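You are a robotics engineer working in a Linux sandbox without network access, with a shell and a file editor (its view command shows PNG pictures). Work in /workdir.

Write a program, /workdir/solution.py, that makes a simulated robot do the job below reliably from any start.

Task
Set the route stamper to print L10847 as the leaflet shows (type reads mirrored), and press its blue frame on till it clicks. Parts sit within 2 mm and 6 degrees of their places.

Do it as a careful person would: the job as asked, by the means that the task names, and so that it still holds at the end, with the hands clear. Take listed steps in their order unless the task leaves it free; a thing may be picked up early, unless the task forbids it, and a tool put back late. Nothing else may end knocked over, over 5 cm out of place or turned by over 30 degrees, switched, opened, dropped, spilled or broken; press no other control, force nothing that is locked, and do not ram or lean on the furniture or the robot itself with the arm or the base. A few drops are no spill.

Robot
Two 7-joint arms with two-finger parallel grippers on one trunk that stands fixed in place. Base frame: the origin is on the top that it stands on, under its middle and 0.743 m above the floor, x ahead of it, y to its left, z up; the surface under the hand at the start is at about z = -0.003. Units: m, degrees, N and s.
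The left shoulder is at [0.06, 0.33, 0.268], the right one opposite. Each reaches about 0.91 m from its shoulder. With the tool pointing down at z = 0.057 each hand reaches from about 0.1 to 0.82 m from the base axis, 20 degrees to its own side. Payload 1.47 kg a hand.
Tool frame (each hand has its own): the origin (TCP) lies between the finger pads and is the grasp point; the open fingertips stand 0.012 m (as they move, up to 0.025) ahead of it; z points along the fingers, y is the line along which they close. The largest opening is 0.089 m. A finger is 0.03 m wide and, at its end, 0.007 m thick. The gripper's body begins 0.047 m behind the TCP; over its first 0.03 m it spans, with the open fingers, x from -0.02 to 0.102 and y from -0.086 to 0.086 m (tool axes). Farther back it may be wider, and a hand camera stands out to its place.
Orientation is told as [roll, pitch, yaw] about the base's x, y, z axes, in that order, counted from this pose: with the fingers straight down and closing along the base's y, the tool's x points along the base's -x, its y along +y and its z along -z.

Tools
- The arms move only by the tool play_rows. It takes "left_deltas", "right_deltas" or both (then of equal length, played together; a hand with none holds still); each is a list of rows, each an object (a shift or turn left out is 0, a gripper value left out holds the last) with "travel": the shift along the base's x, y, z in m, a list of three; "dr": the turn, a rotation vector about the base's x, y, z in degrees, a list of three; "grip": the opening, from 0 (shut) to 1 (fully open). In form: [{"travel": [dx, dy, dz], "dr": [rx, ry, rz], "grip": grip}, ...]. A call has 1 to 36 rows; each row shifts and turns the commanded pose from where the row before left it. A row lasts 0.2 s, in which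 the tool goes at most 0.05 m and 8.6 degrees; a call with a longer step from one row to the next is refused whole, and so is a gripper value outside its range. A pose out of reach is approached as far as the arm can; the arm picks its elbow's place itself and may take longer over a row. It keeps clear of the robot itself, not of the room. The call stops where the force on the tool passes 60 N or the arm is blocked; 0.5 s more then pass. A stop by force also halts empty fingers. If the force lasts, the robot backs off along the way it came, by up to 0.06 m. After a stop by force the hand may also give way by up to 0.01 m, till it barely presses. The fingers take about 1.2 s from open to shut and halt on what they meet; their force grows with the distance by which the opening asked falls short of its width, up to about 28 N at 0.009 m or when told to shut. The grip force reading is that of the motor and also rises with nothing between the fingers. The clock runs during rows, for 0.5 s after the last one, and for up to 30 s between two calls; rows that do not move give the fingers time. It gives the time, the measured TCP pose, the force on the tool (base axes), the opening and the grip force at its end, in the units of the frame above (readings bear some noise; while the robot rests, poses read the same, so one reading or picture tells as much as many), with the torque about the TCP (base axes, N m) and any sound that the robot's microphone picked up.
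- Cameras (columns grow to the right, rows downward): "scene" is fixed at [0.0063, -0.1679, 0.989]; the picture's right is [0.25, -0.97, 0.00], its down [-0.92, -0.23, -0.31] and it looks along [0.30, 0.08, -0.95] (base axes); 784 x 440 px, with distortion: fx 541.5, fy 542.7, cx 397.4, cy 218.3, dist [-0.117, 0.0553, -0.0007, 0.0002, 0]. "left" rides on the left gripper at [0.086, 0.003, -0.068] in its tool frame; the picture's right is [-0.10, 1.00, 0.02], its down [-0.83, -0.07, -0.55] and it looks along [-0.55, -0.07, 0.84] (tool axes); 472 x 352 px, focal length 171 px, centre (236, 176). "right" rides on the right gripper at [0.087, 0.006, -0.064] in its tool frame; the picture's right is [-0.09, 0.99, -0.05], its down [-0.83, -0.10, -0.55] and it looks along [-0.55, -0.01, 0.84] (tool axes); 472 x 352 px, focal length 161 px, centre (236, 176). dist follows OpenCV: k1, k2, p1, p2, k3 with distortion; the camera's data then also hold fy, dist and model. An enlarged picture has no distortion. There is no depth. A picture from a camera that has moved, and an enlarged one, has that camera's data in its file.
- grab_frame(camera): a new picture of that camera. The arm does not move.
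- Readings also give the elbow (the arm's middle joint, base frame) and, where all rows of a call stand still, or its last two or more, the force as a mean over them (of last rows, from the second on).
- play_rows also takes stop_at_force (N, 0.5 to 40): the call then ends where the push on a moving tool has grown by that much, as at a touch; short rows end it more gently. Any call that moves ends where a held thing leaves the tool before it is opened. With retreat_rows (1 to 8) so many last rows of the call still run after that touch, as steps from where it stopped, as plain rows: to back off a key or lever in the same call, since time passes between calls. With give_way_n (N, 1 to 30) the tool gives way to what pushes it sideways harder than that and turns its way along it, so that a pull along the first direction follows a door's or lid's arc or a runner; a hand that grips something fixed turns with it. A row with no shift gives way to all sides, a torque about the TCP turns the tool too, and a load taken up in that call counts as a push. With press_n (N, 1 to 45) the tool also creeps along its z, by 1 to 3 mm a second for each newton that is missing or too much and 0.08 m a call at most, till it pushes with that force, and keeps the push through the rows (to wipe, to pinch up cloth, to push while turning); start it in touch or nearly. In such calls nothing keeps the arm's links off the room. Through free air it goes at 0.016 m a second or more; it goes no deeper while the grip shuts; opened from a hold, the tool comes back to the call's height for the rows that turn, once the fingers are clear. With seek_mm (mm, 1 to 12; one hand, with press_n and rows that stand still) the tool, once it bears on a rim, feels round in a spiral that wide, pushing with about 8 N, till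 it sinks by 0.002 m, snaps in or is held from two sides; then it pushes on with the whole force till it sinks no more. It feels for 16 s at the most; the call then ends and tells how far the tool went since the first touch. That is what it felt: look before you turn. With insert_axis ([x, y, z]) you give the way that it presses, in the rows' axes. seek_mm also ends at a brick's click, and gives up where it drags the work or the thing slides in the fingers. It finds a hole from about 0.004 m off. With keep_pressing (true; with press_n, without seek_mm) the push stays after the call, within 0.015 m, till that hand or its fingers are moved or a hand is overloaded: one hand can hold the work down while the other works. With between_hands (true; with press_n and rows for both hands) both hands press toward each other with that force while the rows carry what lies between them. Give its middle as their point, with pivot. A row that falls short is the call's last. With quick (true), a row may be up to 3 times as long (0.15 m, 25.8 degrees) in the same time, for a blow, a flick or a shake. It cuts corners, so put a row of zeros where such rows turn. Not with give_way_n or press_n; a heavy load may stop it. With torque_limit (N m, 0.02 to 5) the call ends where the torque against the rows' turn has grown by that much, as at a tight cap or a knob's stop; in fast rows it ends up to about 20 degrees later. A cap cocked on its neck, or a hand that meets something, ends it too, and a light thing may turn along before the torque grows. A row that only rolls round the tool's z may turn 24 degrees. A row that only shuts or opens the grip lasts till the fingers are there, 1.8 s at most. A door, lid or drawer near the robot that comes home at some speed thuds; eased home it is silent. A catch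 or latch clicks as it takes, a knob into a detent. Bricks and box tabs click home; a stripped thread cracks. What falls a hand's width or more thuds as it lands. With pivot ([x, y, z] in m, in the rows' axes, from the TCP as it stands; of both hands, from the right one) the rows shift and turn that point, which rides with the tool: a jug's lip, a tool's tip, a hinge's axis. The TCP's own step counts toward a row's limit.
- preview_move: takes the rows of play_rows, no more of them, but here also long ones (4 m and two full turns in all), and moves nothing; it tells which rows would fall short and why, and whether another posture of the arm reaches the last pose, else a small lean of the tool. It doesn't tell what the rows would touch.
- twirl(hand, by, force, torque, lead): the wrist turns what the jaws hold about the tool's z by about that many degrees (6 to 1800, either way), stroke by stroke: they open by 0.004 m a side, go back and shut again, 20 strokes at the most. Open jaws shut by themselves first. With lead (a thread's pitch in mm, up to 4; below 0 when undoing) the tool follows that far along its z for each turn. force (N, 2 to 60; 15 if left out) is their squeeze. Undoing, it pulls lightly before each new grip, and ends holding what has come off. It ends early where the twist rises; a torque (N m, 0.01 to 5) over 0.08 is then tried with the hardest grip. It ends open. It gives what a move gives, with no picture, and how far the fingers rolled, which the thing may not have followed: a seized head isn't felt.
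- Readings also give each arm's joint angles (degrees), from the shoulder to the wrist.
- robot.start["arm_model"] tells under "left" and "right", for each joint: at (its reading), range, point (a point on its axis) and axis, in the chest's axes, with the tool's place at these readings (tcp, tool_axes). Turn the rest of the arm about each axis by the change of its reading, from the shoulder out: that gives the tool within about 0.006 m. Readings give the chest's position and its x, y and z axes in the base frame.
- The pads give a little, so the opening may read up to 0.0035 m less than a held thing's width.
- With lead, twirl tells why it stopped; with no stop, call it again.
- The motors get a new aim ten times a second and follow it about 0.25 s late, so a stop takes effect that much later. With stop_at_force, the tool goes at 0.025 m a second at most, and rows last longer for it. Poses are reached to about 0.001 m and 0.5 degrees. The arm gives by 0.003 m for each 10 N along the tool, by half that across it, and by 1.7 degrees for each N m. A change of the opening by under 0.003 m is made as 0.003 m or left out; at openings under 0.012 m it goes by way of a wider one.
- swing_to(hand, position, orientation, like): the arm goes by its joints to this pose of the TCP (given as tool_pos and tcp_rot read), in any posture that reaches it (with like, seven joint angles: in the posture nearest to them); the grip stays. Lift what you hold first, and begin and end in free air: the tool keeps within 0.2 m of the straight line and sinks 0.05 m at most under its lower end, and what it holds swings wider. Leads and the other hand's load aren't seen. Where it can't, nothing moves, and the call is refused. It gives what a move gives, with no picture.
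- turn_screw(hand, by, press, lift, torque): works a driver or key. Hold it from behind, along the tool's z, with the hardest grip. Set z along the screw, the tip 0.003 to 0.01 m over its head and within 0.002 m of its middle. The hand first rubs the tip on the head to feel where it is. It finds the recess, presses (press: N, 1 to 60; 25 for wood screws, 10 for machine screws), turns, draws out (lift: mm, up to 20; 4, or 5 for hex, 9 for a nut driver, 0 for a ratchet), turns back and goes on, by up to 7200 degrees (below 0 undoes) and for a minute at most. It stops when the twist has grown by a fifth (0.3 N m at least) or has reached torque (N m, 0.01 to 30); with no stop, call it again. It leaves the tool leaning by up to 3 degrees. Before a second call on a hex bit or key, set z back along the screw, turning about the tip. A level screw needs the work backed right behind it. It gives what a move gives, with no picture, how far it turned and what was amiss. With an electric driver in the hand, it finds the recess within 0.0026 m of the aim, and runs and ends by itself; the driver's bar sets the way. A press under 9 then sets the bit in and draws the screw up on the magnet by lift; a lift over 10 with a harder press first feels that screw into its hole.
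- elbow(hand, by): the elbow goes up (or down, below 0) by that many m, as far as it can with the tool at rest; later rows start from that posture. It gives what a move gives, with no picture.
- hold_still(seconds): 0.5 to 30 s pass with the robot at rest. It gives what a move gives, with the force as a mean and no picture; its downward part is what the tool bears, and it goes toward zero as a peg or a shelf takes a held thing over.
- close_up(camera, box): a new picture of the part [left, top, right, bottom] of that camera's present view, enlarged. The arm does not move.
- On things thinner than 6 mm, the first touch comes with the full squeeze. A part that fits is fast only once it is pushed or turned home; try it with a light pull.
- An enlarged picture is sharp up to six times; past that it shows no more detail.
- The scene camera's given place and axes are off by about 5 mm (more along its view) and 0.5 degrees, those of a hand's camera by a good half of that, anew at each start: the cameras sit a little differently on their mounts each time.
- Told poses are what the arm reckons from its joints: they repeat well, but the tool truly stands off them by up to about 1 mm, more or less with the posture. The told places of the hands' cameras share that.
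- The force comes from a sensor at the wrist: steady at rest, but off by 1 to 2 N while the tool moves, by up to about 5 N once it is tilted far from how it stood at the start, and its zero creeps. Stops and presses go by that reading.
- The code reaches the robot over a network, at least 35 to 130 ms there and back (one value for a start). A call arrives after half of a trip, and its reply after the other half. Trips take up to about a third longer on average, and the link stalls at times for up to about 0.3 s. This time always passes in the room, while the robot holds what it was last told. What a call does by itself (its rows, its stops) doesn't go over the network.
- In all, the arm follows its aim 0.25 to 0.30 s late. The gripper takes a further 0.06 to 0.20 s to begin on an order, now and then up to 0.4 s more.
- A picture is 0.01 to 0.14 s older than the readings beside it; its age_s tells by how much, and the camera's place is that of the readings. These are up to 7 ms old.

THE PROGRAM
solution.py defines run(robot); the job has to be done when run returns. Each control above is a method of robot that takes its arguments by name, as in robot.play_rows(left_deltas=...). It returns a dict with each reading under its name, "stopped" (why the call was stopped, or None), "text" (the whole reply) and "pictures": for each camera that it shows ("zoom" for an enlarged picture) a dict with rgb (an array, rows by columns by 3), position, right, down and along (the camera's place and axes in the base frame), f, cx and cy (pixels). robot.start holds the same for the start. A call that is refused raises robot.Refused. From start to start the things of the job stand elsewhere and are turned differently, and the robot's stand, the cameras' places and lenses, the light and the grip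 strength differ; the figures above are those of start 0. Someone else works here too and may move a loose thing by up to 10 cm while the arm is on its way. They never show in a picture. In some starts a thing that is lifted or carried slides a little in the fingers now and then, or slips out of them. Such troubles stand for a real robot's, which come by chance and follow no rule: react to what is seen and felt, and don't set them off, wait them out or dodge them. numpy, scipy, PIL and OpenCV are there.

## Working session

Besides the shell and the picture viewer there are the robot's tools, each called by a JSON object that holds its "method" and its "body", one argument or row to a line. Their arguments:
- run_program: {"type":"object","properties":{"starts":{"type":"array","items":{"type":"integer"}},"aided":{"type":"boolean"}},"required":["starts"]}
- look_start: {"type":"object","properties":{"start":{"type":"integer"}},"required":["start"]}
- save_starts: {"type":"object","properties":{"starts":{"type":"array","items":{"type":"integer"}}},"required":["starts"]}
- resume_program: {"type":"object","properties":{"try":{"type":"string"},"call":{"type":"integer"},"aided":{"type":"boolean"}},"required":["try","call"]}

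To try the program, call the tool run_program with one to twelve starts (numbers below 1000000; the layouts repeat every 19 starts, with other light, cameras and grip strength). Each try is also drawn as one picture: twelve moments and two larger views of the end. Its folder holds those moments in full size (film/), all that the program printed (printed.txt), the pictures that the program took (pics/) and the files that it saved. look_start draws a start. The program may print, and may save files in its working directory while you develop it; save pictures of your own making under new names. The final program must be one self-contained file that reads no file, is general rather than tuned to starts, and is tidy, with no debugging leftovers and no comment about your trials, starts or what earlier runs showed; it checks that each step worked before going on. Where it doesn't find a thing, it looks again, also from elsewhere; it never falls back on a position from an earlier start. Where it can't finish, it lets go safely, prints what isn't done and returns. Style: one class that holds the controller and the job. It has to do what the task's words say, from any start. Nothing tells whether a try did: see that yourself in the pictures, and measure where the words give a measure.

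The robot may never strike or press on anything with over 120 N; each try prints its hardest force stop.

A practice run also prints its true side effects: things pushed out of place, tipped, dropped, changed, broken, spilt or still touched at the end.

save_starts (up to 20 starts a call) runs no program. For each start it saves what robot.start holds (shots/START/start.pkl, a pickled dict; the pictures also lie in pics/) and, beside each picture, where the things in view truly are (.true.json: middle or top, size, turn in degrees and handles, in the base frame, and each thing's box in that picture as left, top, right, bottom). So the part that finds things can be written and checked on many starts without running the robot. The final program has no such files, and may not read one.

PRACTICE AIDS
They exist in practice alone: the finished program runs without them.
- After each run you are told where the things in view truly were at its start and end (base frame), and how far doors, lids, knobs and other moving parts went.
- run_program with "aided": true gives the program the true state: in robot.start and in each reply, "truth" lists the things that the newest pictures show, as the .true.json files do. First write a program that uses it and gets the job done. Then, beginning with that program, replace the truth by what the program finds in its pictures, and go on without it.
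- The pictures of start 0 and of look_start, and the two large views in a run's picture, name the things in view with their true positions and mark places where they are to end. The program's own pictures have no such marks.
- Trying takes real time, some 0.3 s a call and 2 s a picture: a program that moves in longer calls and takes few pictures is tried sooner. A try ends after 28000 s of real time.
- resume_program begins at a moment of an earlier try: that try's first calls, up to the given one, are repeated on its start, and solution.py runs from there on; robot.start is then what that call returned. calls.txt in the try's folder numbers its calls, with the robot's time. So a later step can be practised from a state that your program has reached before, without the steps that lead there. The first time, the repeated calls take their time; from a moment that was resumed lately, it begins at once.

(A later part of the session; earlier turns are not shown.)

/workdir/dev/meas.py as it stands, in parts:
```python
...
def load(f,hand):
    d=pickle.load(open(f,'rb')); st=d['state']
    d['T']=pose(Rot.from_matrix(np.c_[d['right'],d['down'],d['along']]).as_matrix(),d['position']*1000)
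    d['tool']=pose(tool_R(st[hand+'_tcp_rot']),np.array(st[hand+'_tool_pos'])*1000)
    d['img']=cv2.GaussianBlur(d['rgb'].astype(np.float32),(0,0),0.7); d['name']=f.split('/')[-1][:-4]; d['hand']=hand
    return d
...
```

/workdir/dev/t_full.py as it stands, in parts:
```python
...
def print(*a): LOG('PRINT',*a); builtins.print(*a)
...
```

```bash
cd /workdir && head -c 29000 src/e_job.py
```

```text
    # ------------------------------------------------------------ planning

    @staticmethod
    def grasp(axes, tip, width, cost, seated=None, stance=np.eye(4)):
        """A way to hold a part, in its axes, and the pose in its seat or on the table that it leads to."""
        hold = pose(axes[:3, :3], tip) @ shift(z=-tip_reach(width))
        return Record(hold=hold, width=width, cost=cost, seated=seated, stance=stance)

    def seating_grasps(self, name):
        """Holds that can take the part into its seat; on a block they stay off its set neighbour."""
        if name == "frame":
            width, height = self.scale * WIDTH, 2.0
            spots = [(x, lean, abs(x) / 25 + lean / 9) for x, lean in product((0, 22, -22, 45, -45), (0, 14, 26))]
        else:
            width, height = self.scale * HEAD, self.scale * FOOT_TOP + 3
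            flush = self.scale * (PITCH - THICKNESS / 2) - 15
            spots = [(flush - gap, 0, abs(gap - 3) / 4) for gap in (3, 2, 5.5, 8)]
            if not self.done:
                spots += [(0, 0, 0), (6, 0, 0.5)]
        ways = [np.eye(4), HALF_TURN] if name in SYMMETRIC else [np.eye(4)]
        for (x, lean, cost), flip, way in product(spots, (0, 180), ways):
            tip = apply(way, (x, 0, height + 11 * np.sin(np.radians(lean))))
            yield self.grasp(way @ turn(z=flip) @ TOOL_DOWN @ turn(y=lean), tip, width, cost + flip / 360, seated=way)

    def turning_grasps(self, name, T):
        """Holds by which a block can be set down on a free place, nearer to upright if it lies.

        The tool leans by `first` to one side as it takes the block, by `second` to the other as it sets it down.
        """
        wire, upright = self.shapes[name].wire, tilt(T) < 35
        sides = np.eye(3)[[1, 0] if upright else [np.abs(T[2, :2]).argmin(), 2]]
        for (skew, extra), flip in product(((0, 0), (90, 1), (45, 3), (-45, 3)), (1, -1)):  # by faces or by corners
            across = turn(z=skew)[:2, 0] @ sides
            closing = T[:3, :3] @ across
            closing *= np.copysign(1, np.cross(T[:3, 2], UP) @ closing)
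            if abs(closing[2]) > 0.72:
                continue
            down = unit(closing[2] * closing - UP)
            plumb = pose(T[:3, :3].T @ np.c_[np.cross(closing, down), closing, down])
            lacking = 180 - tilt(plumb)
            ledge = self.scale * FOOT_TOP + 1 if upright and skew != 90 else 2
            span = wire[wire[:, 2] >= upright * ledge] @ across
            ways = [(upright * lacking - second, second, aside) for second, aside in flip * np.array(SHIFTING_HOLDS)]
            if not upright and skew == 0:
                ways += [(min(first, lacking), np.clip(lacking - first, 0, second), 0)
                         for first, second in RIGHTING_HOLDS if flip > 0 or first > second]
            for (first, second, aside), sunk in product(ways, (0,) if upright else (0, 6, 12)):  # as into a pocket
                axes = plumb @ turn(y=-first)
                end = TOOL_DOWN @ turn(y=second) @ inv(axes)
                tip = self.scale * FOOT_TOP * UP + aside * axes[:3, 0] + (3 * UP if upright else 9 * axes[:3, 2])
                for stance, lean, rim in ((T, first, ledge + sunk), (end, second, ledge)) * 3:
                    tip += ((span.min() + span.max()) / 2 - tip @ across) * across
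                    floor = apply(stance, wire)[:, 2].min() + rim + 15 * abs(np.sin(np.radians(lean)))
                    tip += max(0.0, floor - apply(stance, tip)[2]) * stance[2, :3]
                cost = 8 + extra + sunk / 4 + min(tilt(end), 90) / 12
                if upright or first + second == 0:
                    cost += abs(second) / 30 + abs(aside) / 20
                yield self.grasp(axes @ turn(z=90 - 90 * flip), tip, np.ptp(span), cost, stance=end)

    def effort(self, hand, tool, opening, ignore):
        """The cost of a tool pose, from its clearance and the arm's posture; infinite if it can't be."""
        gap = min(self.clearance(self.backed_off(tool, back), opening, ignore) for back in (0, 12))
        above = shift(z=60) @ self.backed_off(tool, 55)
        free = gap > -2 and self.clearance(above, opening) > 10
        options = postures(self.arms[hand], tool, above) if free else []
        return options[0][0] + 4 * max(0.0, 2.5 - gap) if options else np.inf

    def cheapest(self, name, T, barred=(), shifting=True):
        """The cheapest way to take the part from that pose. Without shifting, it has to seat or right the part."""
        best = Record(cost=np.inf)
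        grasps = list(self.seating_grasps(name)) if tilt(T) < 35 else []
        if name in GLYPHS:
            grasps += [grasp for grasp in self.turning_grasps(name, T) if shifting or tilt(grasp.stance) < tilt(T) - 30]
        options = [(grasp.cost + 3 * (hand != self.hand_for(name)) + 2 * (play < 10)
                    + 1.5 * (not self.is_at(hand, T @ grasp.hold, 110, 10)), hand, play, grasp)
                   for grasp, hand, play in product(grasps, HANDS, (11, 6))]
        for cost, hand, play, grasp in sorted(options, key=lambda option: option[0]):
            key = (name, hand, *np.round(3 * grasp.hold[:3, 0]), *np.round(grasp.hold[:3, 3] / 5))
            cost += sum(failed[:n] == key[:n] for failed in self.failed for n in (2, 5, 8))
            if (key, play) in barred:
                continue
            if cost < best.cost:
                cost += self.effort(hand, T @ grasp.hold, grasp.width + play, [name])
            if cost < best.cost and grasp.seated is not None and "body" in self.things:
                cost += self.effort(hand, self.seat(name) @ grasp.seated @ grasp.hold, grasp.width + 8,
                                    ["body", name, *self.done])
            if cost < best.cost:
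                best = Record(**{**vars(grasp), "cost": cost}, hand=hand, name=name, play=play, key=key,
                              put_back=False)
        return best

    def plan(self, name, barred):
        """The cheapest way to take the part in which the robot keeps clear of itself. Bars the others."""
        while True:
            plan = self.cheapest(name, self.things[name], barred)
            if plan.cost == np.inf:
                self.forget(name)
                raise RuntimeError("there is no way to take it")
            places = [(self.things[name], (0, 60, 115))]
            if plan.seated is not None:
                places.append((self.seat(name) @ plan.seated, (0, 50)))
            opening = plan.width + plan.play + 4
            if all(self.attains(plan.hand, T @ plan.hold, opening, heights) for T, heights in places):
                return plan
            barred.append((plan.key, plan.play))

    @staticmethod
    def hand_for(name):
        return "left" if name in GLYPHS else "right"

    def leads_on(self, T):
        """Whether the load, once it is let go at that pose, is easily righted or taken to its seat."""
        return self.cheapest(self.load.name, levelled(T) if tilt(T) < 45 else T, shifting=False).cost < 14.5

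    def free_place(self):
        """The tool pose that sets the load down as planned, at any yaw, on bare table; else where it lay."""
        load, shape = self.load, self.shapes[self.load.name]
        arm, here = self.arms[load.hand], self.tool(load.hand)
        room = cv2.distanceTransform(np.uint8(self.bare), cv2.DIST_L2, 5)[::10, ::10].ravel() * MAP_CELL
        spots = MAP_GRID[::10, ::10].reshape(-1, 2)
        for thing, T in self.screens():
            room = np.minimum(room, norm(spots[:, None] - apply(T, thing.wire[::5])[:, :2], axis=2).min(1) - 10)
        room[(spots[:, 0] < 130) | (np.abs(spots[:, 1]) > 430)] = 0
        costs = (norm(spots - here[:2, 3], axis=1) / 200 + norm(spots - (290, 0), axis=1) / 150
                 + (shape.radius + 25 - room).clip(0) / 5)
        stance = pose(load.stance[:3, :3]) @ shift(*-shape.middle)
        height = self.table + 0.5 - apply(stance, shape.wire)[:, 2].min()
        options = []
        for i in np.argsort(costs)[:60]:
            if room[i] < shape.radius or not self.on_table(np.r_[spots[i], self.table]) or len(options) > 40:
                continue
            for yaw in range(0, 360, 30):
                tool = shift(*spots[i], height) @ turn(z=yaw) @ stance @ inv(load.pose)
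                if self.clearance(shift(z=8) @ tool, load.width + 10) > 8:
                    options += [(costs[i] + cost + 0.4 * norm(joints - self.joints(load.hand)), tool)
                                for cost, joints in postures(arm, tool, shift(z=70) @ tool)[:1]]
        options.sort(key=lambda option: option[0])
        for choosy, (_, tool) in product((True, False), options):
            fine = not choosy or self.leads_on(tool @ load.pose)
            if fine and self.attains(load.hand, tool, load.width + 10, (0, 60, 125)):
                return tool
        return load.origin @ inv(load.pose @ load.hold)

    # ------------------------------------------------------------ handling

    def reach(self, hand, goal, then=None):
        if not self.go(hand, goal, then):
            raise RuntimeError("the arm does not get there")

    def approach(self, name):
        """Brings a hand over the part and plans anew from the near view. Gives the plan."""
        barred = []
        for looks in range(4):
            plan = self.plan(name, barred)
            self.trying = plan.key
            grasp = self.things[name] @ plan.hold
            over = self.raised(plan.hand, self.backed_off(grasp, 35))
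            if looks and self.is_at(plan.hand, over, *NEARBY):
                break
            if self.opening(plan.hand) > plan.width + 14:
                self.grip(plan.hand, plan.width + plan.play)
            self.reach(plan.hand, over, grasp)
            if name in GLYPHS:
                self.read_again(plan.hand, name)
            self.track(plan.hand, name, either_way=name == "8")
            self.spot_blocks(plan.hand, [self.look_at(plan.hand, grasp[:3, 3], 80)], name)
        return plan

    def pick(self, plan):
        hand, name = plan.hand, plan.name
        grasp = self.things[name] @ plan.hold
        self.grip(hand, plan.width + plan.play)
        self.reach(hand, self.raised(hand, self.backed_off(grasp, 35)), grasp)
        if not self.move(hand, grasp, stride=4, touch=5):
            self.forget(name)
            raise RuntimeError("the fingers met something")
        self.track(hand, name)
        if not self.is_at(hand, self.things[name] @ plan.hold, 2.0, 6):
            self.move(hand, self.things[name] @ plan.hold, touch=5)
        self.grip(hand, plan.width - SQUEEZE)
        if abs(self.opening(hand) - plan.width + 1) > 3.5:
            self.grip(hand, plan.width + plan.play)
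            self.forget(name)
            raise RuntimeError("the fingers did not close on it as they should")
        held = inv(self.tool(hand)) @ self.things.pop(name)
        plan.pose, plan.origin, self.load = squeezed(held, self.shapes[name].middle), self.tool(hand), plan
        self.lift(hand)

    def check_load(self):
        """Measures how the load sits in the fingers. It counts as turned or as far slid only if it clearly is."""
        load = self.load
        view = self.look_at_part(load.hand, load.name, self.tool(load.hand) @ load.pose, 8)
        view.load, guess = [], view.tool @ load.pose
        found = self.fit_part([view], load.name, guess, (3, 1, 3, 1, 6, 1), COARSE[1:])
        if load.name in GLYPHS and norm(turn_between(guess, found.pose)) < 3:
            found = self.fit_part([view], load.name, guess, (3, 3, 3, 0.01, 0.01, 0.01), COARSE[1:])
        slides = [view.tool @ shift(x, 0, z + 15) @ turn(y=pitch) @ shift(z=-15) @ load.pose
                  for x, z, pitch in product((-5, 0, 5), (0, 4), (-8, 0, 8))]
        slid = best_fit(fit_pose([view], self.shapes[load.name], slide, (5, 1, 5, 1, 8, 1), (6,) + COARSE)
                        for slide in slides)
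        if slid.score > found.score + 0.08:
            found = slid
        seen = found.coloured > 0.4 and found.matched > 0.5
        if seen:
            load.pose = inv(view.tool) @ found.pose
        if not seen or norm(turn_between(load.pose, inv(load.hold))) > 12:
            self.check_grip()
            raise RuntimeError("it has shifted in the fingers")

    def release(self):
        load, self.load = self.load, None
        self.things[load.name] = self.tool(load.hand) @ load.pose
        self.grip(load.hand, load.width + 8)

    def set_down(self, tool):
        """Lowers the load toward that tool pose, and lets go where it touches."""
        hand = self.load.hand
        self.reach(hand, self.raised(hand, tool), tool)
        if self.move(hand, shift(z=10) @ tool, stride=5, touch=6, rest=0):
            self.move(hand, tool, stride=2, touch=4)
        self.release()
        self.lift(hand)

    def over_seat(self, height, x=0.0, y=0.0):
        return self.seat(self.load.name) @ shift(x, y, height) @ self.load.seated @ inv(self.load.pose)

    def view_seat(self, height):
        """Takes the load to that height over its seat and measures the body and the load from there."""
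        hand, name, views = self.load.hand, self.load.name, []
        for aside in (-72, 72) if name == "frame" else (0,):
            goal = self.over_seat(height, y=aside * self.scale)
            if aside and self.clearance(goal, self.load.width) < 5:
                continue
            self.reach(hand, goal, self.over_seat(0))
            views.append(self.look_at_part(hand, "body", self.things["body"]))
            self.check_load()
        if name in GLYPHS:
            views.append(self.look_at(hand, apply(self.seat(name), FOOT_TOP * UP), 32))
        return bool(views) and self.track_body(views)

    def insert(self):
        """Lowers the load into its seat, a little aside each time that it meets the rim."""
        hand, name = self.load.hand, self.load.name
        rim = self.scale * (TYPE_TOP - FOOT_TOP if name == "frame" else FOOT_TOP)
        caught = self.scale * 0.6 * (PIN_HEIGHT if name == "frame" else FOOT_TOP)
        high = (self.raised(hand, self.over_seat(0)) - self.over_seat(0))[2, 3]
        for _ in range(3):
            if self.view_seat(high) and (name == "frame" or self.view_seat(rim + 10)):
                break
            self.find(hand, "body")
        else:
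            raise RuntimeError("the body can't be measured")
        for x, y in ((0, 0), (0, 0), (0.7, 0), (-0.7, 0), (0, 0.7), (0, -0.7), (1.4, 0), (-1.4, 0)):
            self.move(hand, self.over_seat(rim + 4, x, y), rest=1)
            self.move(hand, self.over_seat(0.5, x, y), stride=2.2, touch=4)
            if (inv(self.seat(name)) @ self.tool(hand) @ self.load.pose)[2, 3] < caught or self.clicked:
                self.release()
                self.things[name] = self.seat(name)
                self.lift(hand)
                return
            self.move(hand, shift(z=10) @ self.aims[hand])
            if not self.view_seat(rim + 10):
                break
        raise RuntimeError("it does not go into its seat")

    def is_seated(self, name):
        off = inv(self.seat(name)) @ self.things[name]
        right_way = off[0, 0] > 0.98 or name in SYMMETRIC and off[0, 0] < -0.98
        level = tilt(off) < (4 if name == "frame" else 9)
        return right_way and level and norm(off[:2, 3]) < 6 and abs(off[2, 3]) < 4

    def press(self, hand, tool):
        """Presses down from that pose, ever harder, till a click is heard or the force is at its limit."""
        self.move(hand, shift(z=-6) @ tool, stride=2, touch=4)
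        for _ in range(14):
            if self.state[hand + "_ft_force"][2] > (8 if self.clicked else MOST_FORCE):
                break
            drift = np.round(step_between(tool, self.tool(hand))[:2], 1)  # the arm gives sideways too
            step = -np.r_[drift, 2.5, 0, 0, 0]
            self.aims[hand] = nudged(self.aims[hand], step)
            if self.play(hand, [row_for(step), STILL])["stopped"]:
                self.aims[hand] = self.tool(hand)
        self.move(hand, tool, stride=6, rest=0)
        self.lift(hand)

    def press_frame(self, hand):
        """Presses on both rails of the frame, the fingers astride the type: in its middle, else at its ends."""
        opening = self.scale * (WINDOW[1] + 6)
        for x in (0, -50, 50):
            frame = levelled(self.things["frame"])
            way = np.eye(4) if self.tool(hand)[:3, 1] @ frame[:3, 1] > 0 else HALF_TURN
            tool = frame @ way @ shift(x, 0, self.scale * FRAME_HEIGHT + tip_reach(opening)) @ TOOL_DOWN
            self.grip(hand, opening)
            if self.move(hand, shift(z=14) @ tool):
                self.press(hand, tool)
            if self.clicked:
                return
            self.track(hand, "frame")
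        raise RuntimeError("it did not click")

    def recover(self):
        """Frees the hands after a setback."""
        for hand in HANDS:
            self.lift(hand)
        if self.load:
            self.load.put_back, again = True, self.load.put_back
            self.set_down(self.load.origin if again else self.free_place())

    # ------------------------------------------------------------ the job

    def survey(self):
        """Finds the leaflet and measures the body."""
        for hand in HANDS:
            self.grip(hand, OPEN)
            self.calibrate(hand)
        views = [self.look(hand) for hand in HANDS]
        self.spot_leaflet(views)
        for hand in HANDS * 2:
            self.find(hand, "body")
            if self.study_body(hand):
                self.spot_leaflet(views)
                return
            self.forget("body")
        raise LookupError("the body can't be measured")

    def proofread(self, hand):
        """Checks from above that every block still sits in its pocket. One that doesn't is set anew."""
        place = self.things["body"][:3, 3]
        if not any(self.visit(hand, self.aimed(hand, place, yaw, 10, 180)) for yaw in VIEW_YAWS):
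            raise RuntimeError("the arm does not get over the body")
        if not self.track_body([self.look_at_part(hand, "body", self.things["body"])]):
            raise RuntimeError("the body is not where it was seen")
        self.proofed = True
        for name in CODE:
            seat = self.seat(name)
            found = self.fit_resting([self.look_at_part(hand, name, seat, 9)], name, seat, reaches=FINE)
            self.things[name] = found.pose
            if not (found.good and self.is_seated(name)):
                self.done.remove(name)
                self.forget(name)
        if self.done != set(CODE):
            raise RuntimeError("a block needs a nearer look")

    def try_part(self, name):
        """One go at a part. Tells whether it is set now, and not just made easier to take."""
        self.recover()
        self.find(self.hand_for(name), "body")
        if name == "frame" and not self.proofed:
            self.proofread(self.hand_for(name))
        self.find(self.hand_for(name), name)
        plan = self.approach(name)
        if not self.is_seated(name):
            self.pick(plan)
            if plan.seated is None:
                self.set_down(self.free_place())
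                self.forget(name)
                return False
            self.insert()
            self.track(plan.hand, name)
            if not self.is_seated(name):
                raise RuntimeError("it does not sit in its seat")
        if name == "frame":
            self.press_frame(plan.hand)
        return True

    def set_parts(self):
        tries = Counter()
        while not self.clicked:
            name = next(name for name in STEPS if name not in self.done)
            tries[name] += 1
            if tries[name] > 15:
                raise LookupError(f"{title(name)} could not be set")
            try:
                if self.try_part(name):
                    self.done.add(name)
            except (RuntimeError, self.robot.Refused) as setback:
                print(f"Setback with {title(name)}: {setback}.")
                self.failed.append(self.trying)

    def withdraw(self):
        """Lets go of any load and takes both hands clear."""
        for _ in range(3):
            try:
                self.recover()
                for hand in HANDS:
                    self.lift(hand, 160)
                return
            except (RuntimeError, self.robot.Refused) as setback:
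                print(f"Setback in withdrawing: {setback}.")

    def run(self):
        try:
            self.survey()
            self.set_parts()
            print(f"The stamper is set to print {CODE} and its frame has clicked on.")
        except (LookupError, RuntimeError, self.robot.Refused) as trouble:
            missing = [title(name) for name in STEPS if name not in self.done]
            print(f"Stopped: {trouble}. Not set: {', '.join(missing)}.")
        self.withdraw()


def run(robot):
    StamperJob(robot).run()
```

```bash
cd /workdir && sed -n 285,375p src/d_job.py; cat dev/t_stress.py; cat dev/g.sh; ls runs/040_start570009 runs/040_start570009/film; cat runs/040_start570009/printed.txt
```

```text
        """Factors that make the table, which fills most of a whole picture, a grey of 100."""
        rgb = cv2.blur(np.float32(picture["rgb"]), (5, 5)).reshape(-1, 3) + 1
        rgb = rgb[rgb.sum(1) > np.percentile(rgb.sum(1), 40)]
        hue = np.log(rgb / rgb.mean(1, keepdims=True))
        off = norm(hue - np.median(hue, 0), axis=1)
        return 100 / np.median(rgb[off <= np.median(off)], 0)

    def geometry(self, hand, picture, tool):
        """A view without its image: the lens, the camera's pose and what rides before the camera."""
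        load = self.load
        return Record(size=np.array(picture["rgb"].shape[1::-1]), f=picture["f"],
                      centre=np.array([picture["cx"], picture["cy"]]) - 0.5,
                      tool=tool, pose=tool @ self.cameras[hand].mount,
                      hand=[(hand_shape(round(self.opening(hand) - 1.5), False), tool)],
                      load=[(self.shapes[load.name], tool @ load.pose)] if load and load.hand == hand else [])

    def look(self, hand, box=None):
        """A view of the hand's camera, whole or enlarged."""
        if box is None:
            picture = self.call("grab_frame", camera=hand)["pictures"][hand]
        else:
            picture = self.call("close_up", camera=hand, box=[round(b) for b in box])["pictures"]["zoom"]
        camera, place = self.cameras[hand], self.camera_pose(picture)
        camera.looks += 1  # a running mean takes out the noise of the tool's readings
        camera.told = nudged(camera.told, step_between(camera.told, inv(self.tool(hand)) @ place) / camera.looks)
        view = self.geometry(hand, picture, place @ inv(camera.told))
        view.image = cv2.GaussianBlur(np.float32(picture["rgb"]) * camera.gain, (0, 0), 0.7)
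        view.noise = max(0.6, 0.9 * np.median(norm(np.diff(view.image, axis=1), axis=2)))
        return view

    def look_at(self, hand, points, margin):
        """An enlarged view that holds the points with a margin (mm) round them."""
        finder = self.geometry(hand, self.cameras[hand].picture, self.tool(hand))
        points = np.atleast_2d(points)
        pixels = pixels_of(finder, points).clip(0, finder.size)
        extent = np.ptp(pixels, axis=0) + 2 * margin * pixels_per_mm(finder, points.mean(0))
        half = finder.size * np.clip((extent / finder.size).max(), 1 / 6, 1) / 2
        middle = np.clip((pixels.min(0) + pixels.max(0)) / 2, half, finder.size - half)
        return self.look(hand, np.r_[middle - half, middle + half])

    def look_at_part(self, hand, name, T, margin=6):
        return self.look_at(hand, apply(T, self.shapes[name].wire), margin)

    def screens(self, *ignore):
        return [(self.shapes[name], T) for name, T in self.things.items() if name not in ignore]

    def fit_part(self, views, name, guess, spread=LOOSE, reaches=FINE):
        return fit_pose(views, self.shapes[name], guess, spread, reaches, self.screens(name))

    def fit_resting(self, views, name, guess, spread=LOOSE, reaches=COARSE):
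        """Fits a part that is taken to stand level, unless it clearly leans."""
        level = self.fit_part(views, name, levelled(guess), (*spread[:3], *LEVEL[3:]), reaches)
        leaning = best_fit(self.fit_part(views, name, start)
                           for start in (self.fit_part(views, name, guess, spread, reaches).pose, level.pose))
        level = best_fit([level, self.fit_part(views, name, levelled(leaning.pose), LEVEL)])
        if tilt(leaning.pose) < (1 if name == "frame" else 4) and norm((level.pose - leaning.pose)[:3, 3]) < 3:
            level.good |= leaning.good
            return level
        return level if level.score > leaning.score - 0.05 and tilt(leaning.pose) < 12 else best_fit([level, leaning])

    def aimed(self, hand, point, yaw, slant, distance):
        """The tool pose whose camera sees the point from that distance and slant off the vertical.

        The yaw counts from where the wrist is at the middle of its range.
        """
        arm = self.arms[hand]
        yaw = heading(arm.points[0] - point) + arm.sense * yaw
        tool = tool_pose((0, 0, 0), yaw, np.clip(18 - slant, -35, 10))
        eye = point + apply(turn(z=yaw) @ turn(y=-slant), distance * UP)
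        return shift(*eye - (tool @ self.cameras[hand].mount)[:3, 3]) @ tool

    def visit(self, hand, tool):
        """Goes to a viewpoint, if it is free and easy to reach."""
        opening = self.opening(hand)
        arrived = (self.clearance(tool, opening) > 10 and any(cost < 5 for cost, _ in postures(self.arms[hand], tool))
                   and self.attains(hand, tool, opening) and self.go(hand, tool))
        if arrived and self.cameras[hand].matched < 0.85 and opening > OPEN - 5:
            self.calibrate(hand)
        return arrived

    # ------------------------------------------------------------ calibrating

    def calibrate(self, hand):
        """Finds where the camera truly sits, from how it sees the open fingertips."""
        camera, finger, sightings = self.cameras[hand], finger_shape(), []
        for T in finger_poses(self.opening(hand)):
            view = self.look_at(hand, apply(self.tool(hand) @ T, finger.wire), 8)
            view.hand = []
            sightings.append((view, finger, lambda x, v=view, T=T: v.pose @ inv(nudged(camera.told, x)) @ T, ()))
        x, matched, _ = fit(sightings, (4, 4, 4, 0.1, 0.1, 0.1), (9, 7, 5, 3, 2, 1, 0.5, 0.3, 0.3))
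        if matched > max(0.55, camera.matched):

_vs=StamperJob.view_seat; DROPPED=set(); RNG=[]
def view_seat(self,height):
    load=self.load
    if load.name not in DROPPED:
        DROPPED.add(load.name)
        if not RNG: RNG.append(np.random.default_rng(int(self.scale*1e6)))
        r=RNG[0]; k=1.6 if load.name=='frame' else 1
        goal=self.over_seat(height,r.uniform(-25,25)*k,r.uniform(-25,25)*k)@turn(z=r.uniform(-25,25))
        if self.go(load.hand,goal):
            self.grip(load.hand,load.width+8); self.call('hold_still',seconds=1.0)
            self.load,self.last_seen[load.name]=None,self.tool(load.hand)[:3,3]
            raise RuntimeError('TEST DROP')
    return _vs(self,height)
StamperJob.view_seat=view_seat
#!/bin/sh
# g.sh run from to : compact log without fits
W=420 /workdir/dev/lg.sh $1 $2 $3 | grep -v "${X:-^fit\|^read_b}" | sed 's/ F \[[^]]*\] w/ w/; s/it found no way there; nothing moved//' | cut -c1-${C:-140} | uniq -c | sed 's/^ *1 //'
runs/040_start570009:
calls.txt
film
film.png
log.txt
pics
printed.txt
rec.pkl
solution.py

runs/040_start570009/film:
00_0s.png
01_21s.png
02_40s.png
03_57s.png
04_73s.png
05_90s.png
06_114s.png
07_149s.png
08_181s.png
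09_225s.png
10_264s.png
11_299s.png
Setback with block L: TEST DROP.
Setback with block 1: TEST DROP.
Stopped: block 1 is not to be found. Not set: block 1, block 0, block 8, block 4, block 7, the frame.
```

View /workdir/runs/040_start570009/film.png

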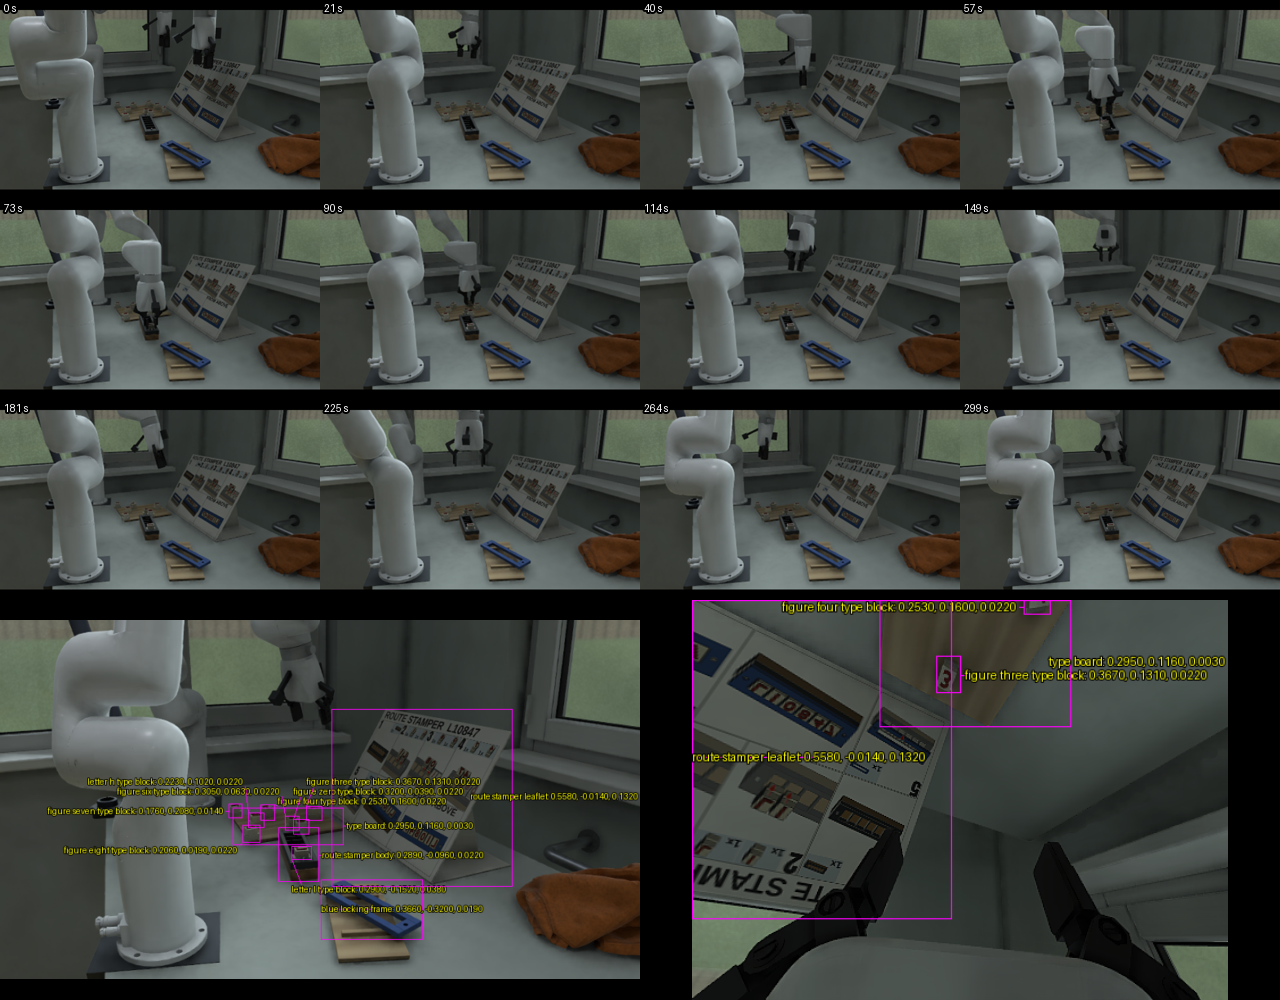

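```bash
cd /workdir; grep -n "TEST DROP" runs/040_start570009/log.txt; wc -l runs/040_start570009/log.txt; cat dev/f.sh; cat dev/lg.sh; cat dev/dbg.py | head -80
```

```text
49:PRINT Setback with block L: TEST DROP.
126:PRINT Setback with block 1: TEST DROP.
208 runs/040_start570009/log.txt
#!/bin/sh
# f.sh run before after [nth setback]
n=$(grep -n "PRINT S" /workdir/runs/$1/log.txt | sed -n ${4:-1}p | cut -d: -f1); echo "== $1 $n"
W=400 /workdir/dev/lg.sh $1 $((n-$2)) $((n+$3)) | grep -v "${X:-^fit\|^read_b}" | sed 's/ F \[[^]]*\] w/ w/; s/it found no way there; nothing moved//' | cut -c1-${W:-150} | uniq -c | sed 's/^ *1 //'
#!/bin/sh
# compact log: lg.sh run from to
sed -n "${2:-1},${3:-9999}p" /workdir/runs/$1*/log.txt | sed -e 's/ hand out of reach, approached as far as the arm can//; s/the force on the tool changed.*/FORCE/; s/play_rows/rows/; s/swing_to/swing/; s/, /,/g; s/coloured/c/; s/matched/m/; s/pose://; s/  */ /g; s/fit_part/fit/; s/overlap/o/' | cut -c1-${W:-210}

import pickle, time, traceback
class Rec:
    def __init__(s,r): s._r=r; s.log=[]; s.start=r.start; s.Refused=r.Refused
    def __getattr__(s,n):
        f=getattr(s._r,n)
        def g(**k):
            try: o=f(**k)
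            except s.Refused as e:
                s.log.append((n,k,str(e))); LOG('REFUSED',n,str(e)[:200]); raise
            s.log.append((n,k,o))
            for t in o.get('truth') or []:
                if 'centre' not in t or t['centre'][2]<-.1: continue
                p=1000*np.array(t['centre']); q=TRUE.setdefault(t['name'],p)
                if norm(p-q)>3:
                    TRUE[t['name']]=p
                    if abs(p[2]-q[2])<12 and max(p[2],q[2])<TRUE["route stamper body"][2]+8: LOG('TRUTH moved',t['name'],q.round(),p.round())
            if n in('play_rows','swing_to'):
                h=k.get('hand') or ('left' if 'left_deltas' in k else 'right')
                extra=[l for l in o['text'].split('\n') if not l.startswith(('left_','right_','left joints','right joints','chest','clock','stopped','head','hardest','stops so'))]
                LOG(f'  [{len(s.log)}]',n,h,o['clock'],o[h+'_tool_pos'],o[h+'_tcp_rot'],[round(a) for a in o[h+'_joint angles']],'F',o[h+'_ft_force'],'w',o[h+'_gripper_width'],(o['stopped'] or '')[:75],extra or '')
            return o
        return g
LOGF=[]; TRUE={}
def LOG(*a): LOGF.append(' '.join(str(x) for x in a))
def PT(T): return None if T is None else f'({T[0,3]:.1f},{T[1,3]:.1f},{T[2,3]:.1f}) yaw {heading(T[:3,0]):.1f} tilt {tilt(T):.1f}'
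def FMT(o):
    if isinstance(o,np.ndarray): return PT(o) if o.shape==(4,4) else (str(o.round(2).tolist()) if o.size<13 else '..')
    if isinstance(o,Record): return '{'+' '.join(k+':'+FMT(v) for k,v in vars(o).items() if k in('pose','name','coloured','matched','overlap','hand','goal','hold','cost','final','width') and 'image' not in vars(o))+'}'
    if isinstance(o,(float,np.floating)): return f'{o:.2f}'
    if isinstance(o,(list,tuple)): return '['+','.join(FMT(x) for x in o[:8])+']'
    return str(o)
def trace(*names):
    for n in names:
        if not hasattr(StamperJob,n): continue
        def mk(n,f):
            def g(self,*a,**k):
                o=f(self,*a,**k); LOG(n,*[x for x in a if isinstance(x,str)],'->',FMT(o)); return o
            return g
        setattr(StamperJob,n,mk(n,getattr(StamperJob,n)))
_fit=fit
def fit(sightings,spread,reaches):
    o=_fit(sightings,spread,reaches)
    if len(spread)>6 or spread[3]==0.1 and len(sightings)==2: LOG('    fit',FMT(o))
    return o
def wrap(main):
    def run(robot):
        r=Rec(robot)
        try: main(r)
        except Exception: LOG(traceback.format_exc()); print(traceback.format_exc()[-600:])
        for l in r.log:
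            if isinstance(l[2],dict):
                for p in (l[2].get('pictures') or {}).values(): p['rgb']=cv2.imencode('.png',np.array(p['rgb']))[1]
        pickle.dump((r.start,r.log),open('rec.pkl','wb')); open('log.txt','w').write('\n'.join(LOGF)+'\n')
    return run
```

```bash
cd /workdir && python3 - <<'E'
import pickle,numpy as np
s,log=pickle.load(open('runs/040_start570009/rec.pkl','rb'))
last=None
for i,(n,k,o) in enumerate(log):
    if isinstance(o,dict):
        for t in o.get('truth') or []:
            if 'one' in t['name']:
                c=(np.round(t['centre'],3).tolist(),t.get('turn'),t.get('size'))
                if c!=last: print(i,n,o.get('clock'),{a:b for a,b in t.items() if a!='name'}); last=c
E
./dev/g.sh 040_start570009 120 150
```

```text
0 grab_frame None {'centre': [0.334, 0.178, 0.022], 'size': [0.019, 0.033, 0.03], 'yaw': -75.0, 'tilt': 0, 'foot_top_z': [0.007, 0.037]}
128 play_rows 90.5 {'centre': [0.333, 0.178, 0.022], 'size': [0.019, 0.033, 0.03], 'yaw': -75.0, 'tilt': 0, 'foot_top_z': [0.007, 0.037]}
129 play_rows 92.1 {'centre': [0.333, 0.178, 0.085], 'size': [0.019, 0.033, 0.03], 'yaw': -75.0, 'tilt': 0, 'foot_top_z': [0.07, 0.1]}
130 play_rows 97.1 {'centre': [0.264, -0.135, 0.084], 'size': [0.019, 0.033, 0.03], 'yaw': 74.0, 'tilt': 0, 'foot_top_z': [0.069, 0.099]}
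131 play_rows 98.7 {'centre': [-0.029, -0.059, 0.015], 'size': [0.019, 0.033, 0.03], 'yaw': -16.0, 'tilt': 109, 'foot_top_z': [-0.006, 0.035]}
 [129] rows left 90.5 [0.3346,0.1731,0.0477] [0.3,0.1,105.2] [30,-7,0,160,0,27,-46] w 0.0244 
 [130] rows left 92.1 [0.3345,0.1732,0.1102] [0.2,0.1,105.2] [30,-19,0,157,0,42,-46] w 0.0244 
 [131] rows left 97.1 [0.2655,-0.1295,0.1094] [0.1,0.1,-106.4] [43,16,24,119,-9,47,146] w 0.0244 
glide left -> True
 [132] rows left 98.7 [0.2654,-0.1295,0.1094] [0.1,0.1,-106.5] [43,16,24,119,-9,47,146] w 0.0324 
PRINT Setback with block 1: TEST DROP.
 [135] rows left 101.3 [0.2652,-0.1289,0.1476] [0.2,0.1,-106.5] [42,12,25,117,-7,52,144] w 0.0324 
 [136] swing left 107.2 [0.2892,-0.1286,0.2702] [-0.1,8.0,4.1] [54,10,7,98,6,76,-117] w 0.0324 
 [143] swing left 108.6 [0.3237,-0.0868,0.2702] [0.0,8.0,9.7] [50,6,4,103,7,75,-118] w 0.0324 
 [150] swing left 113.8 [0.3255,-0.0698,0.2569] [0.1,-16.8,-136.1] [47,0,2,114,18,66,86] w 0.0324 
 [157] swing left 115.2 [0.3544,-0.0247,0.2565] [-0.2,-17.1,-130.3] [44,-3,-1,118,19,67,85] w 0.0324 
 [164] swing left 117.8 [0.2645,-0.1315,0.2704] [0.1,3.2,-96.3] [65,8,2,100,-2,75,151] w 0.0324 
 [171] swing left 119.1 [0.2994,-0.0918,0.2706] [0.1,2.7,-90.4] [62,3,-1,105,-1,74,151] w 0.0324 
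 [178] swing left 125.6 [0.4618,-0.0105,0.2693] [0.1,7.9,27.2] [35,12,3,94,7,77,-117] w 0.0324 
 [185] swing left 131.0 [0.3634,-0.2446,0.2559] [0.0,-17.2,-139.3] [56,35,1,66,17,78,94] w 0.0324 
 [192] swing left 136.6 [0.3211,0.1522,0.2695] [-0.1,8.1,31.5] [5,-30,19,136,17,79,-131] w 0.0324 
 [199] swing left 138.8 [0.2056,-0.0695,0.2563] [-0.1,-16.9,-45.8] [52,-22,19,138,0,48,-155] w 0.0324 
 [206] swing left 141.0 [0.2122,0.1986,0.2696] [0.0,7.8,22.9] [5,-58,18,150,20,93,-143] w 0.0324 
 [213] swing left 143.1 [0.2355,-0.0365,0.2561] [0.0,-16.9,-40.2] [47,-26,19,141,1,48,-156] w 0.0324 
 [220] swing left 148.9 [0.3259,0.2202,0.2564] [0.1,-16.9,-108.5] [9,-37,0,146,17,75,76] w 0.0324 
 [227] swing left 152.4 [0.4399,-0.0221,0.2707] [0.1,3.1,-72.6] [39,10,5,97,-2,76,152] w 0.0324 
 [234] swing left 159.0 [0.454,0.2495,0.2698] [0.0,7.7,55.3] [9,-12,-1,122,7,73,-119] w 0.0324 
 [241] swing left 165.3 [0.3002,0.1385,0.2704] [0.1,3.0,-68.2] [13,-34,21,138,10,77,140] w 0.0324 
 [248] swing left 172.2 [0.2439,-0.2368,0.2558] [0.0,-17.1,-49.3] [69,12,6,102,-11,50,-149] w 0.0324 
 [255] swing left 177.2 [0.3668,0.0879,0.256] [0.0,-16.9,141.7] [50,-2,-12,113,0,86,0] w 0.0324 
 [262] swing left 181.4 [0.3616,0.0113,0.2566] [-0.2,-17.0,-22.6] [30,-19,19,135,-2,47,-154] w 0.0324 
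 [269] swing left 185.5 [0.2484,0.1285,0.2558] [0.0,-17.0,133.0] [23,-26,20,134,7,88,-8] w 0.0324 
 [276] swing left 189.9 [0.4405,0.228,0.2708] [-0.2,3.1,-44.9] [15,-14,1,124,-1,73,151] w 0.0324 
 [283] swing left 197.2 [0.3556,0.221,0.256] [0.0,-17.1,5.3] [5,-48,17,154,7,56,-159] w 0.0324 
 [289] swing left 200.1 [0.3297,0.2496,0.5597] [0.0,0.1,90.0] [17,-19,0,78,0,121,-73] w 0.0324 
```

```bash
cd /workdir && grep -n "" src/a_shapes.py | sed -n '1,40p;195,290p' | cut -d: -f2-; cat dev/t_drop.py; cat dev/ed.py
```

```text
"""Sets the route stamper to print L10847 and presses its frame on till it clicks.

Each part is found by fitting its edges to enlarged pictures of the hand cameras.
Lengths are in mm and angles in degrees. A pose is a 4x4 matrix, in the base frame
unless said otherwise.
"""
from collections import Counter
from functools import lru_cache
from itertools import product
from types import SimpleNamespace as Record

import cv2
import numpy as np
from numpy.linalg import inv, norm
from scipy.spatial.transform import Rotation

CODE = "L10847"
STEPS = (*CODE, "frame")
SYMMETRIC = ("1", "0", "frame")
HANDS = ("left", "right")

# Proportions of the parts. Their common scale is measured on the body.
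LENGTH, WIDTH, BODY_HEIGHT = 172.0, 52.0, 37.7
PITCH, POCKET, PIN_X, PIN_HEIGHT = 22.5, (20.4, 35.5), 77.0, 7.4
FRAME_HEIGHT, WINDOW, HOLE = 8.8, (134.7, 27.5), 3.45
THICKNESS, FOOT, HEAD = 19.0, 34.0, 24.9
FOOT_TOP, HEAD_TOP, TYPE_TOP = 13.3, 27.75, 30.4

# The lowest drawings on the leaning leaflet: across, up from its foot, length, height and skew.
LEAFLET_DRAWINGS = ((-150, 70, 84, 44, 7), (-25, 80, 132, 58, 8), (126, 72, 134, 42, 0))
LEAFLET_LEAN = 25.0

# Colour contrasts, as weights on the logarithms of red, green and blue.
PLAIN, RED, BLUE = (0, 0, 0), (1, -1.3, 0.3), (-1, 0, 1)
DARK, INK = (-0.33, -0.33, -0.33), (-1.5, 0, 0.75)

UP = np.array([0.0, 0.0, 1.0])
TOOL_DOWN = np.diag([-1.0, 1.0, -1.0, 1.0])
HALF_TURN = np.diag([-1.0, -1.0, 1.0, 1.0])

            cv2.fillPoly(section, [np.int32((ring - part.low[:2]) * RASTER) for ring in part.rings], 1)
            part.section = cv2.erode(section, np.ones((5, 5), np.uint8)) > 0
        samples += edge_samples(part, spacing)
        for axis, a, b in product(range(3), (0, 1), (0, 1)):
            wire += [part.low + size * np.roll((u, a, b), axis)
                     for u in np.linspace(0, 1, int(np.clip(size[axis] / 3, 2, 20)))]
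    wire = np.array(wire)
    middle = (wire.min(0) + wire.max(0)) / 2
    return Record(parts=parts, samples=np.array(samples), wire=wire, middle=middle,
                  radius=norm(wire - middle, axis=1).max())


def part_shapes(scale):
    """Origins: the middle of the body's top, and of the frame's and each block's underside."""
    outline = rectangle(LENGTH, WIDTH)
    pockets = [rectangle(*POCKET, (i - 2.5) * PITCH) for i in range(6)]
    holes = [ellipse(x, 0, HOLE, HOLE) for x in (-PIN_X, PIN_X)]
    shapes = {
        "body": make_shape([prism([outline], -FOOT_TOP, 0, "tbv", DARK, 0.6),
                            prism([outline], -BODY_HEIGHT, -FOOT_TOP, "bv", DARK, 1.5),
                            prism([outline] + pockets, -1, 0, "t", PLAIN, 0.5)], scale, 2.5),
        "frame": make_shape([prism([outline, rectangle(*WINDOW)] + holes, 0, FRAME_HEIGHT,
                                   "tbv", BLUE, 0.6)], scale, 2.5)}
    edges = shapes["frame"].samples  # its short edges are to count as much as its long ones
    shapes["frame"].samples = np.repeat(edges, np.where(np.abs(edges[:, 4]) > 0.999, 3, 1), axis=0)
    for name, rings in GLYPHS.items():
        shapes[name] = make_shape([
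            prism(rings, HEAD_TOP, TYPE_TOP, "tbv", RED),
            prism([rectangle(THICKNESS, HEAD)], FOOT_TOP, HEAD_TOP, "tv", PLAIN, 0.6),
            prism([rectangle(THICKNESS, FOOT)], 0, FOOT_TOP, "tbv", PLAIN, 0.6)], scale)
    return shapes


def tip_reach(opening):
    """How far the fingertips stand ahead of the TCP; the fingers swing on 55 mm links."""
    return np.sqrt(55.0 ** 2 - (opening / 2 - 9.15) ** 2) - 30.5


@lru_cache(maxsize=None)
def hand_shape(opening, whole=True):
    """The hand in tool axes; not whole, it is only what stands before the hand's own camera."""
    tip, half = tip_reach(opening), opening / 2
    parts = [box(-28, 28, -52, 52, -80, -47), box(-62, 45, -52, 52, -280, -80)]
    for side in (-1, 1):
        parts += [box(-15, 15, side * half, side * (half + 7.4), tip - 40, tip),
                  box(-8, 8, side * (half + 7.4), side * (half + 13), tip - 40, tip - 6),
                  box(-16, 16, side * half, side * (half + 20), tip - 52, tip - 38),
                  box(-16, 16, side * min(half, 12), side * (half + 43), tip - 80, tip - 50)]
    if whole:
        parts.append(box(45, 114, -24, 24, -110, -46))
    return make_shape(parts)


def finger_shape():
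    """A fingertip in detail: x across it, y along it from its end, z outward from the pad."""
    def plate(half, start, end):
        corner = arc(half - 3, end - 3, 3, 3, 0, 90, 5)
        return [np.r_[[(-half, start), (half, start)], corner, corner[::-1] * (-1, 1)]]

    shape = make_shape([prism(plate(14.66, -33, -0.3), 0.1, 2.1, "b", DARK),
                        prism(plate(15.0, -13, 0), 2.1, 7.5, "t", DARK),
                        prism([rectangle(2, 2, 13.13, -1.88)], 2.6, 7.0, "v", DARK)], spacing=0.8)
    shape.samples = shape.samples[shape.samples[:, 7] > -0.9]
    return shape


def finger_poses(opening):
    return [turn(z=yaw) @ shift(0, -opening / 2, tip_reach(opening)) @ turn(x=90) for yaw in (0, 180)]


def hidden_by(shape, T, points, eye):
    """Which points the shape at T hides from the eye."""
    points, eye = apply(inv(T), points), apply(inv(T), eye)
    rays = eye - points + 1e-9
    hidden = np.zeros(len(points), bool)
    near = np.flatnonzero(norm(np.cross(shape.middle - points, unit(rays)), axis=1) < shape.radius)
    points, rays = points[near], rays[near]
    for part in shape.parts if len(near) else ():
        a, b = (part.low + 0.2 - points) / rays, (part.high - 0.2 - points) / rays
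        enter, leave = np.minimum(a, b).max(1).clip(0), np.maximum(a, b).min(1).clip(None, 1)
        hit = np.flatnonzero(leave > enter)
        if part.section is not None and len(hit):
            depths = np.linspace(enter[hit], leave[hit], 12)[..., None]
            cells = np.int32((points[hit] + depths * rays[hit] - part.low) * RASTER)
            hit = hit[part.section[cells[..., 1], cells[..., 0]].any(0)]
        hidden[near[hit]] = True
    return hidden


def distance_to(shape, T, points):
    """The least distance of the points from the boxes round the shape's parts; below 0 inside."""
    points = apply(inv(T), points)
    beyond = np.array([np.maximum(part.low - points, points - part.high) for part in shape.parts])
    return (norm(beyond.clip(0), axis=2) + beyond.max(2).clip(None, 0)).min()


# Monte Carlo: can a block that fell anywhere near its place or path be taken?  t_drop.py seed count
import sys
ARGS=sys.argv[1:]; __name__='x'
exec(open('dev/t_plan.py').read())
rng=np.random.default_rng(int(ARGS[0])); JOBS={}; TT=[]; tally=Counter(); bad=[]
def case():
    n=int(rng.integers(19)); J=JOBS.get(n) or JOBS.setdefault(n,job(n))
    if not hasattr(J,'orig'): J.orig=dict(J.things)
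    J.things=dict(J.orig); k=int(rng.integers(6)); name=CODE[k]; J.done=set(CODE[:k])
    for d in J.done: J.things[d]=J.seat(d)
    a,b=J.things.pop(name)[:3,3],J.seat(name)[:3,3]; sh=J.shapes[name]
    board=Still(n).true['type board']; B=shift(*1000*np.array(board['centre']))@turn(z=board['yaw']); size=1000*np.array(board['size'])
    for _ in range(200):
        u=max(0,rng.uniform(-.5,1)); p=a+u*(b-a)+rng.normal(0,25,3); kind=rng.choice(['up','flat','edge'],p=[.45,.42,.13])
        R=turn(z=rng.uniform(0,360))@{'up':np.eye(4),'flat':turn(y=90),'edge':turn(x=107.5)}[kind]@turn(z=180*rng.integers(2))@shift(*-sh.middle)
        on=(np.abs(apply(inv(B),p))[:2]<size[:2]/2).all()
        T=shift(p[0],p[1],J.table+on*size[2]-apply(R,sh.wire)[:,2].min())@R
        if all(min(distance_to(s,S,apply(T,sh.wire)),distance_to(sh,T,apply(S,s.wire)))>0 for s,S in J.screens()) and J.on_table(p) and min(norm(p[:2]-q) for q in((0,0),(60,330),(60,-330)))>75: break
    J.things[name]=T
    return n,J,name,kind
for i in range(int(ARGS[1])):
    n,J,name,kind=case(); T=J.things[name]; things=dict(J.things)
    try: p=J.plan(name,[]); tally[kind,'ok']+=1
    except RuntimeError:
        tally[kind,'NO']+=1; near=sorted((round(distance_to(J.shapes[k],S,apply(T,J.shapes[name].wire))),k) for k,S in J.things.items())[:3]
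        print(i,n,name,kind,PT(T),near,flush=True); bad.append((n,name,things,set(J.done)))
print(sorted(tally.items())); pickle.dump(bad,open(f'/tmp/bad{ARGS[0]}.pkl','wb'))
import glob
FILES={f:open(f).read() for f in sorted(glob.glob('/workdir/src/*.py'))}
def _which(a):
    fs=[f for f,s in FILES.items() if a in s]; assert len(fs)==1 and FILES[fs[0]].count(a)==1,(len(fs),a); return fs[0]
def rep(a,b):
    f=_which(a); FILES[f]=FILES[f].replace(a,b)
def cut(a,b,new):
    f=_which(a); s=FILES[f]; i=s.index(a); j=s.index(b,i+1) if b else len(s); FILES[f]=s[:i]+new+s[j:]
def save():
    for f,s in FILES.items(): open(f,'w').write(s)
```

```bash
cd /workdir && grep -h "Setback" runs/0{2,3}*/printed.txt | sed 's/block ./block/' | sort | uniq -c | sort -rn | head -30; ls -d runs/0{2,3}* | wc -l; grep -l "the frame: it slipped" runs/0*/printed.txt
```

```text
     73 Setback with block: the arm does not get there.
     30 Setback with block: it is not where it was seen.
     23 Setback with block: it slipped out of the fingers.
     16 Setback with block: there is no way to take it.
     16 Setback with block: the left arm can't get out of the way.
      5 Setback with the frame: the fingers met something.
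      4 Setback with block: the fingers met something.
      4 Setback with block: it has shifted in the fingers.
      3 Setback with the frame: it slipped out of the fingers.
      2 Setback with the frame: it has shifted in the fingers.
      2 Setback with block: the fingers did not close on it as they should.
      1 Setback with the frame: it is not where it was seen.
94
runs/030_start102/printed.txt
runs/036_start190006/printed.txt
```

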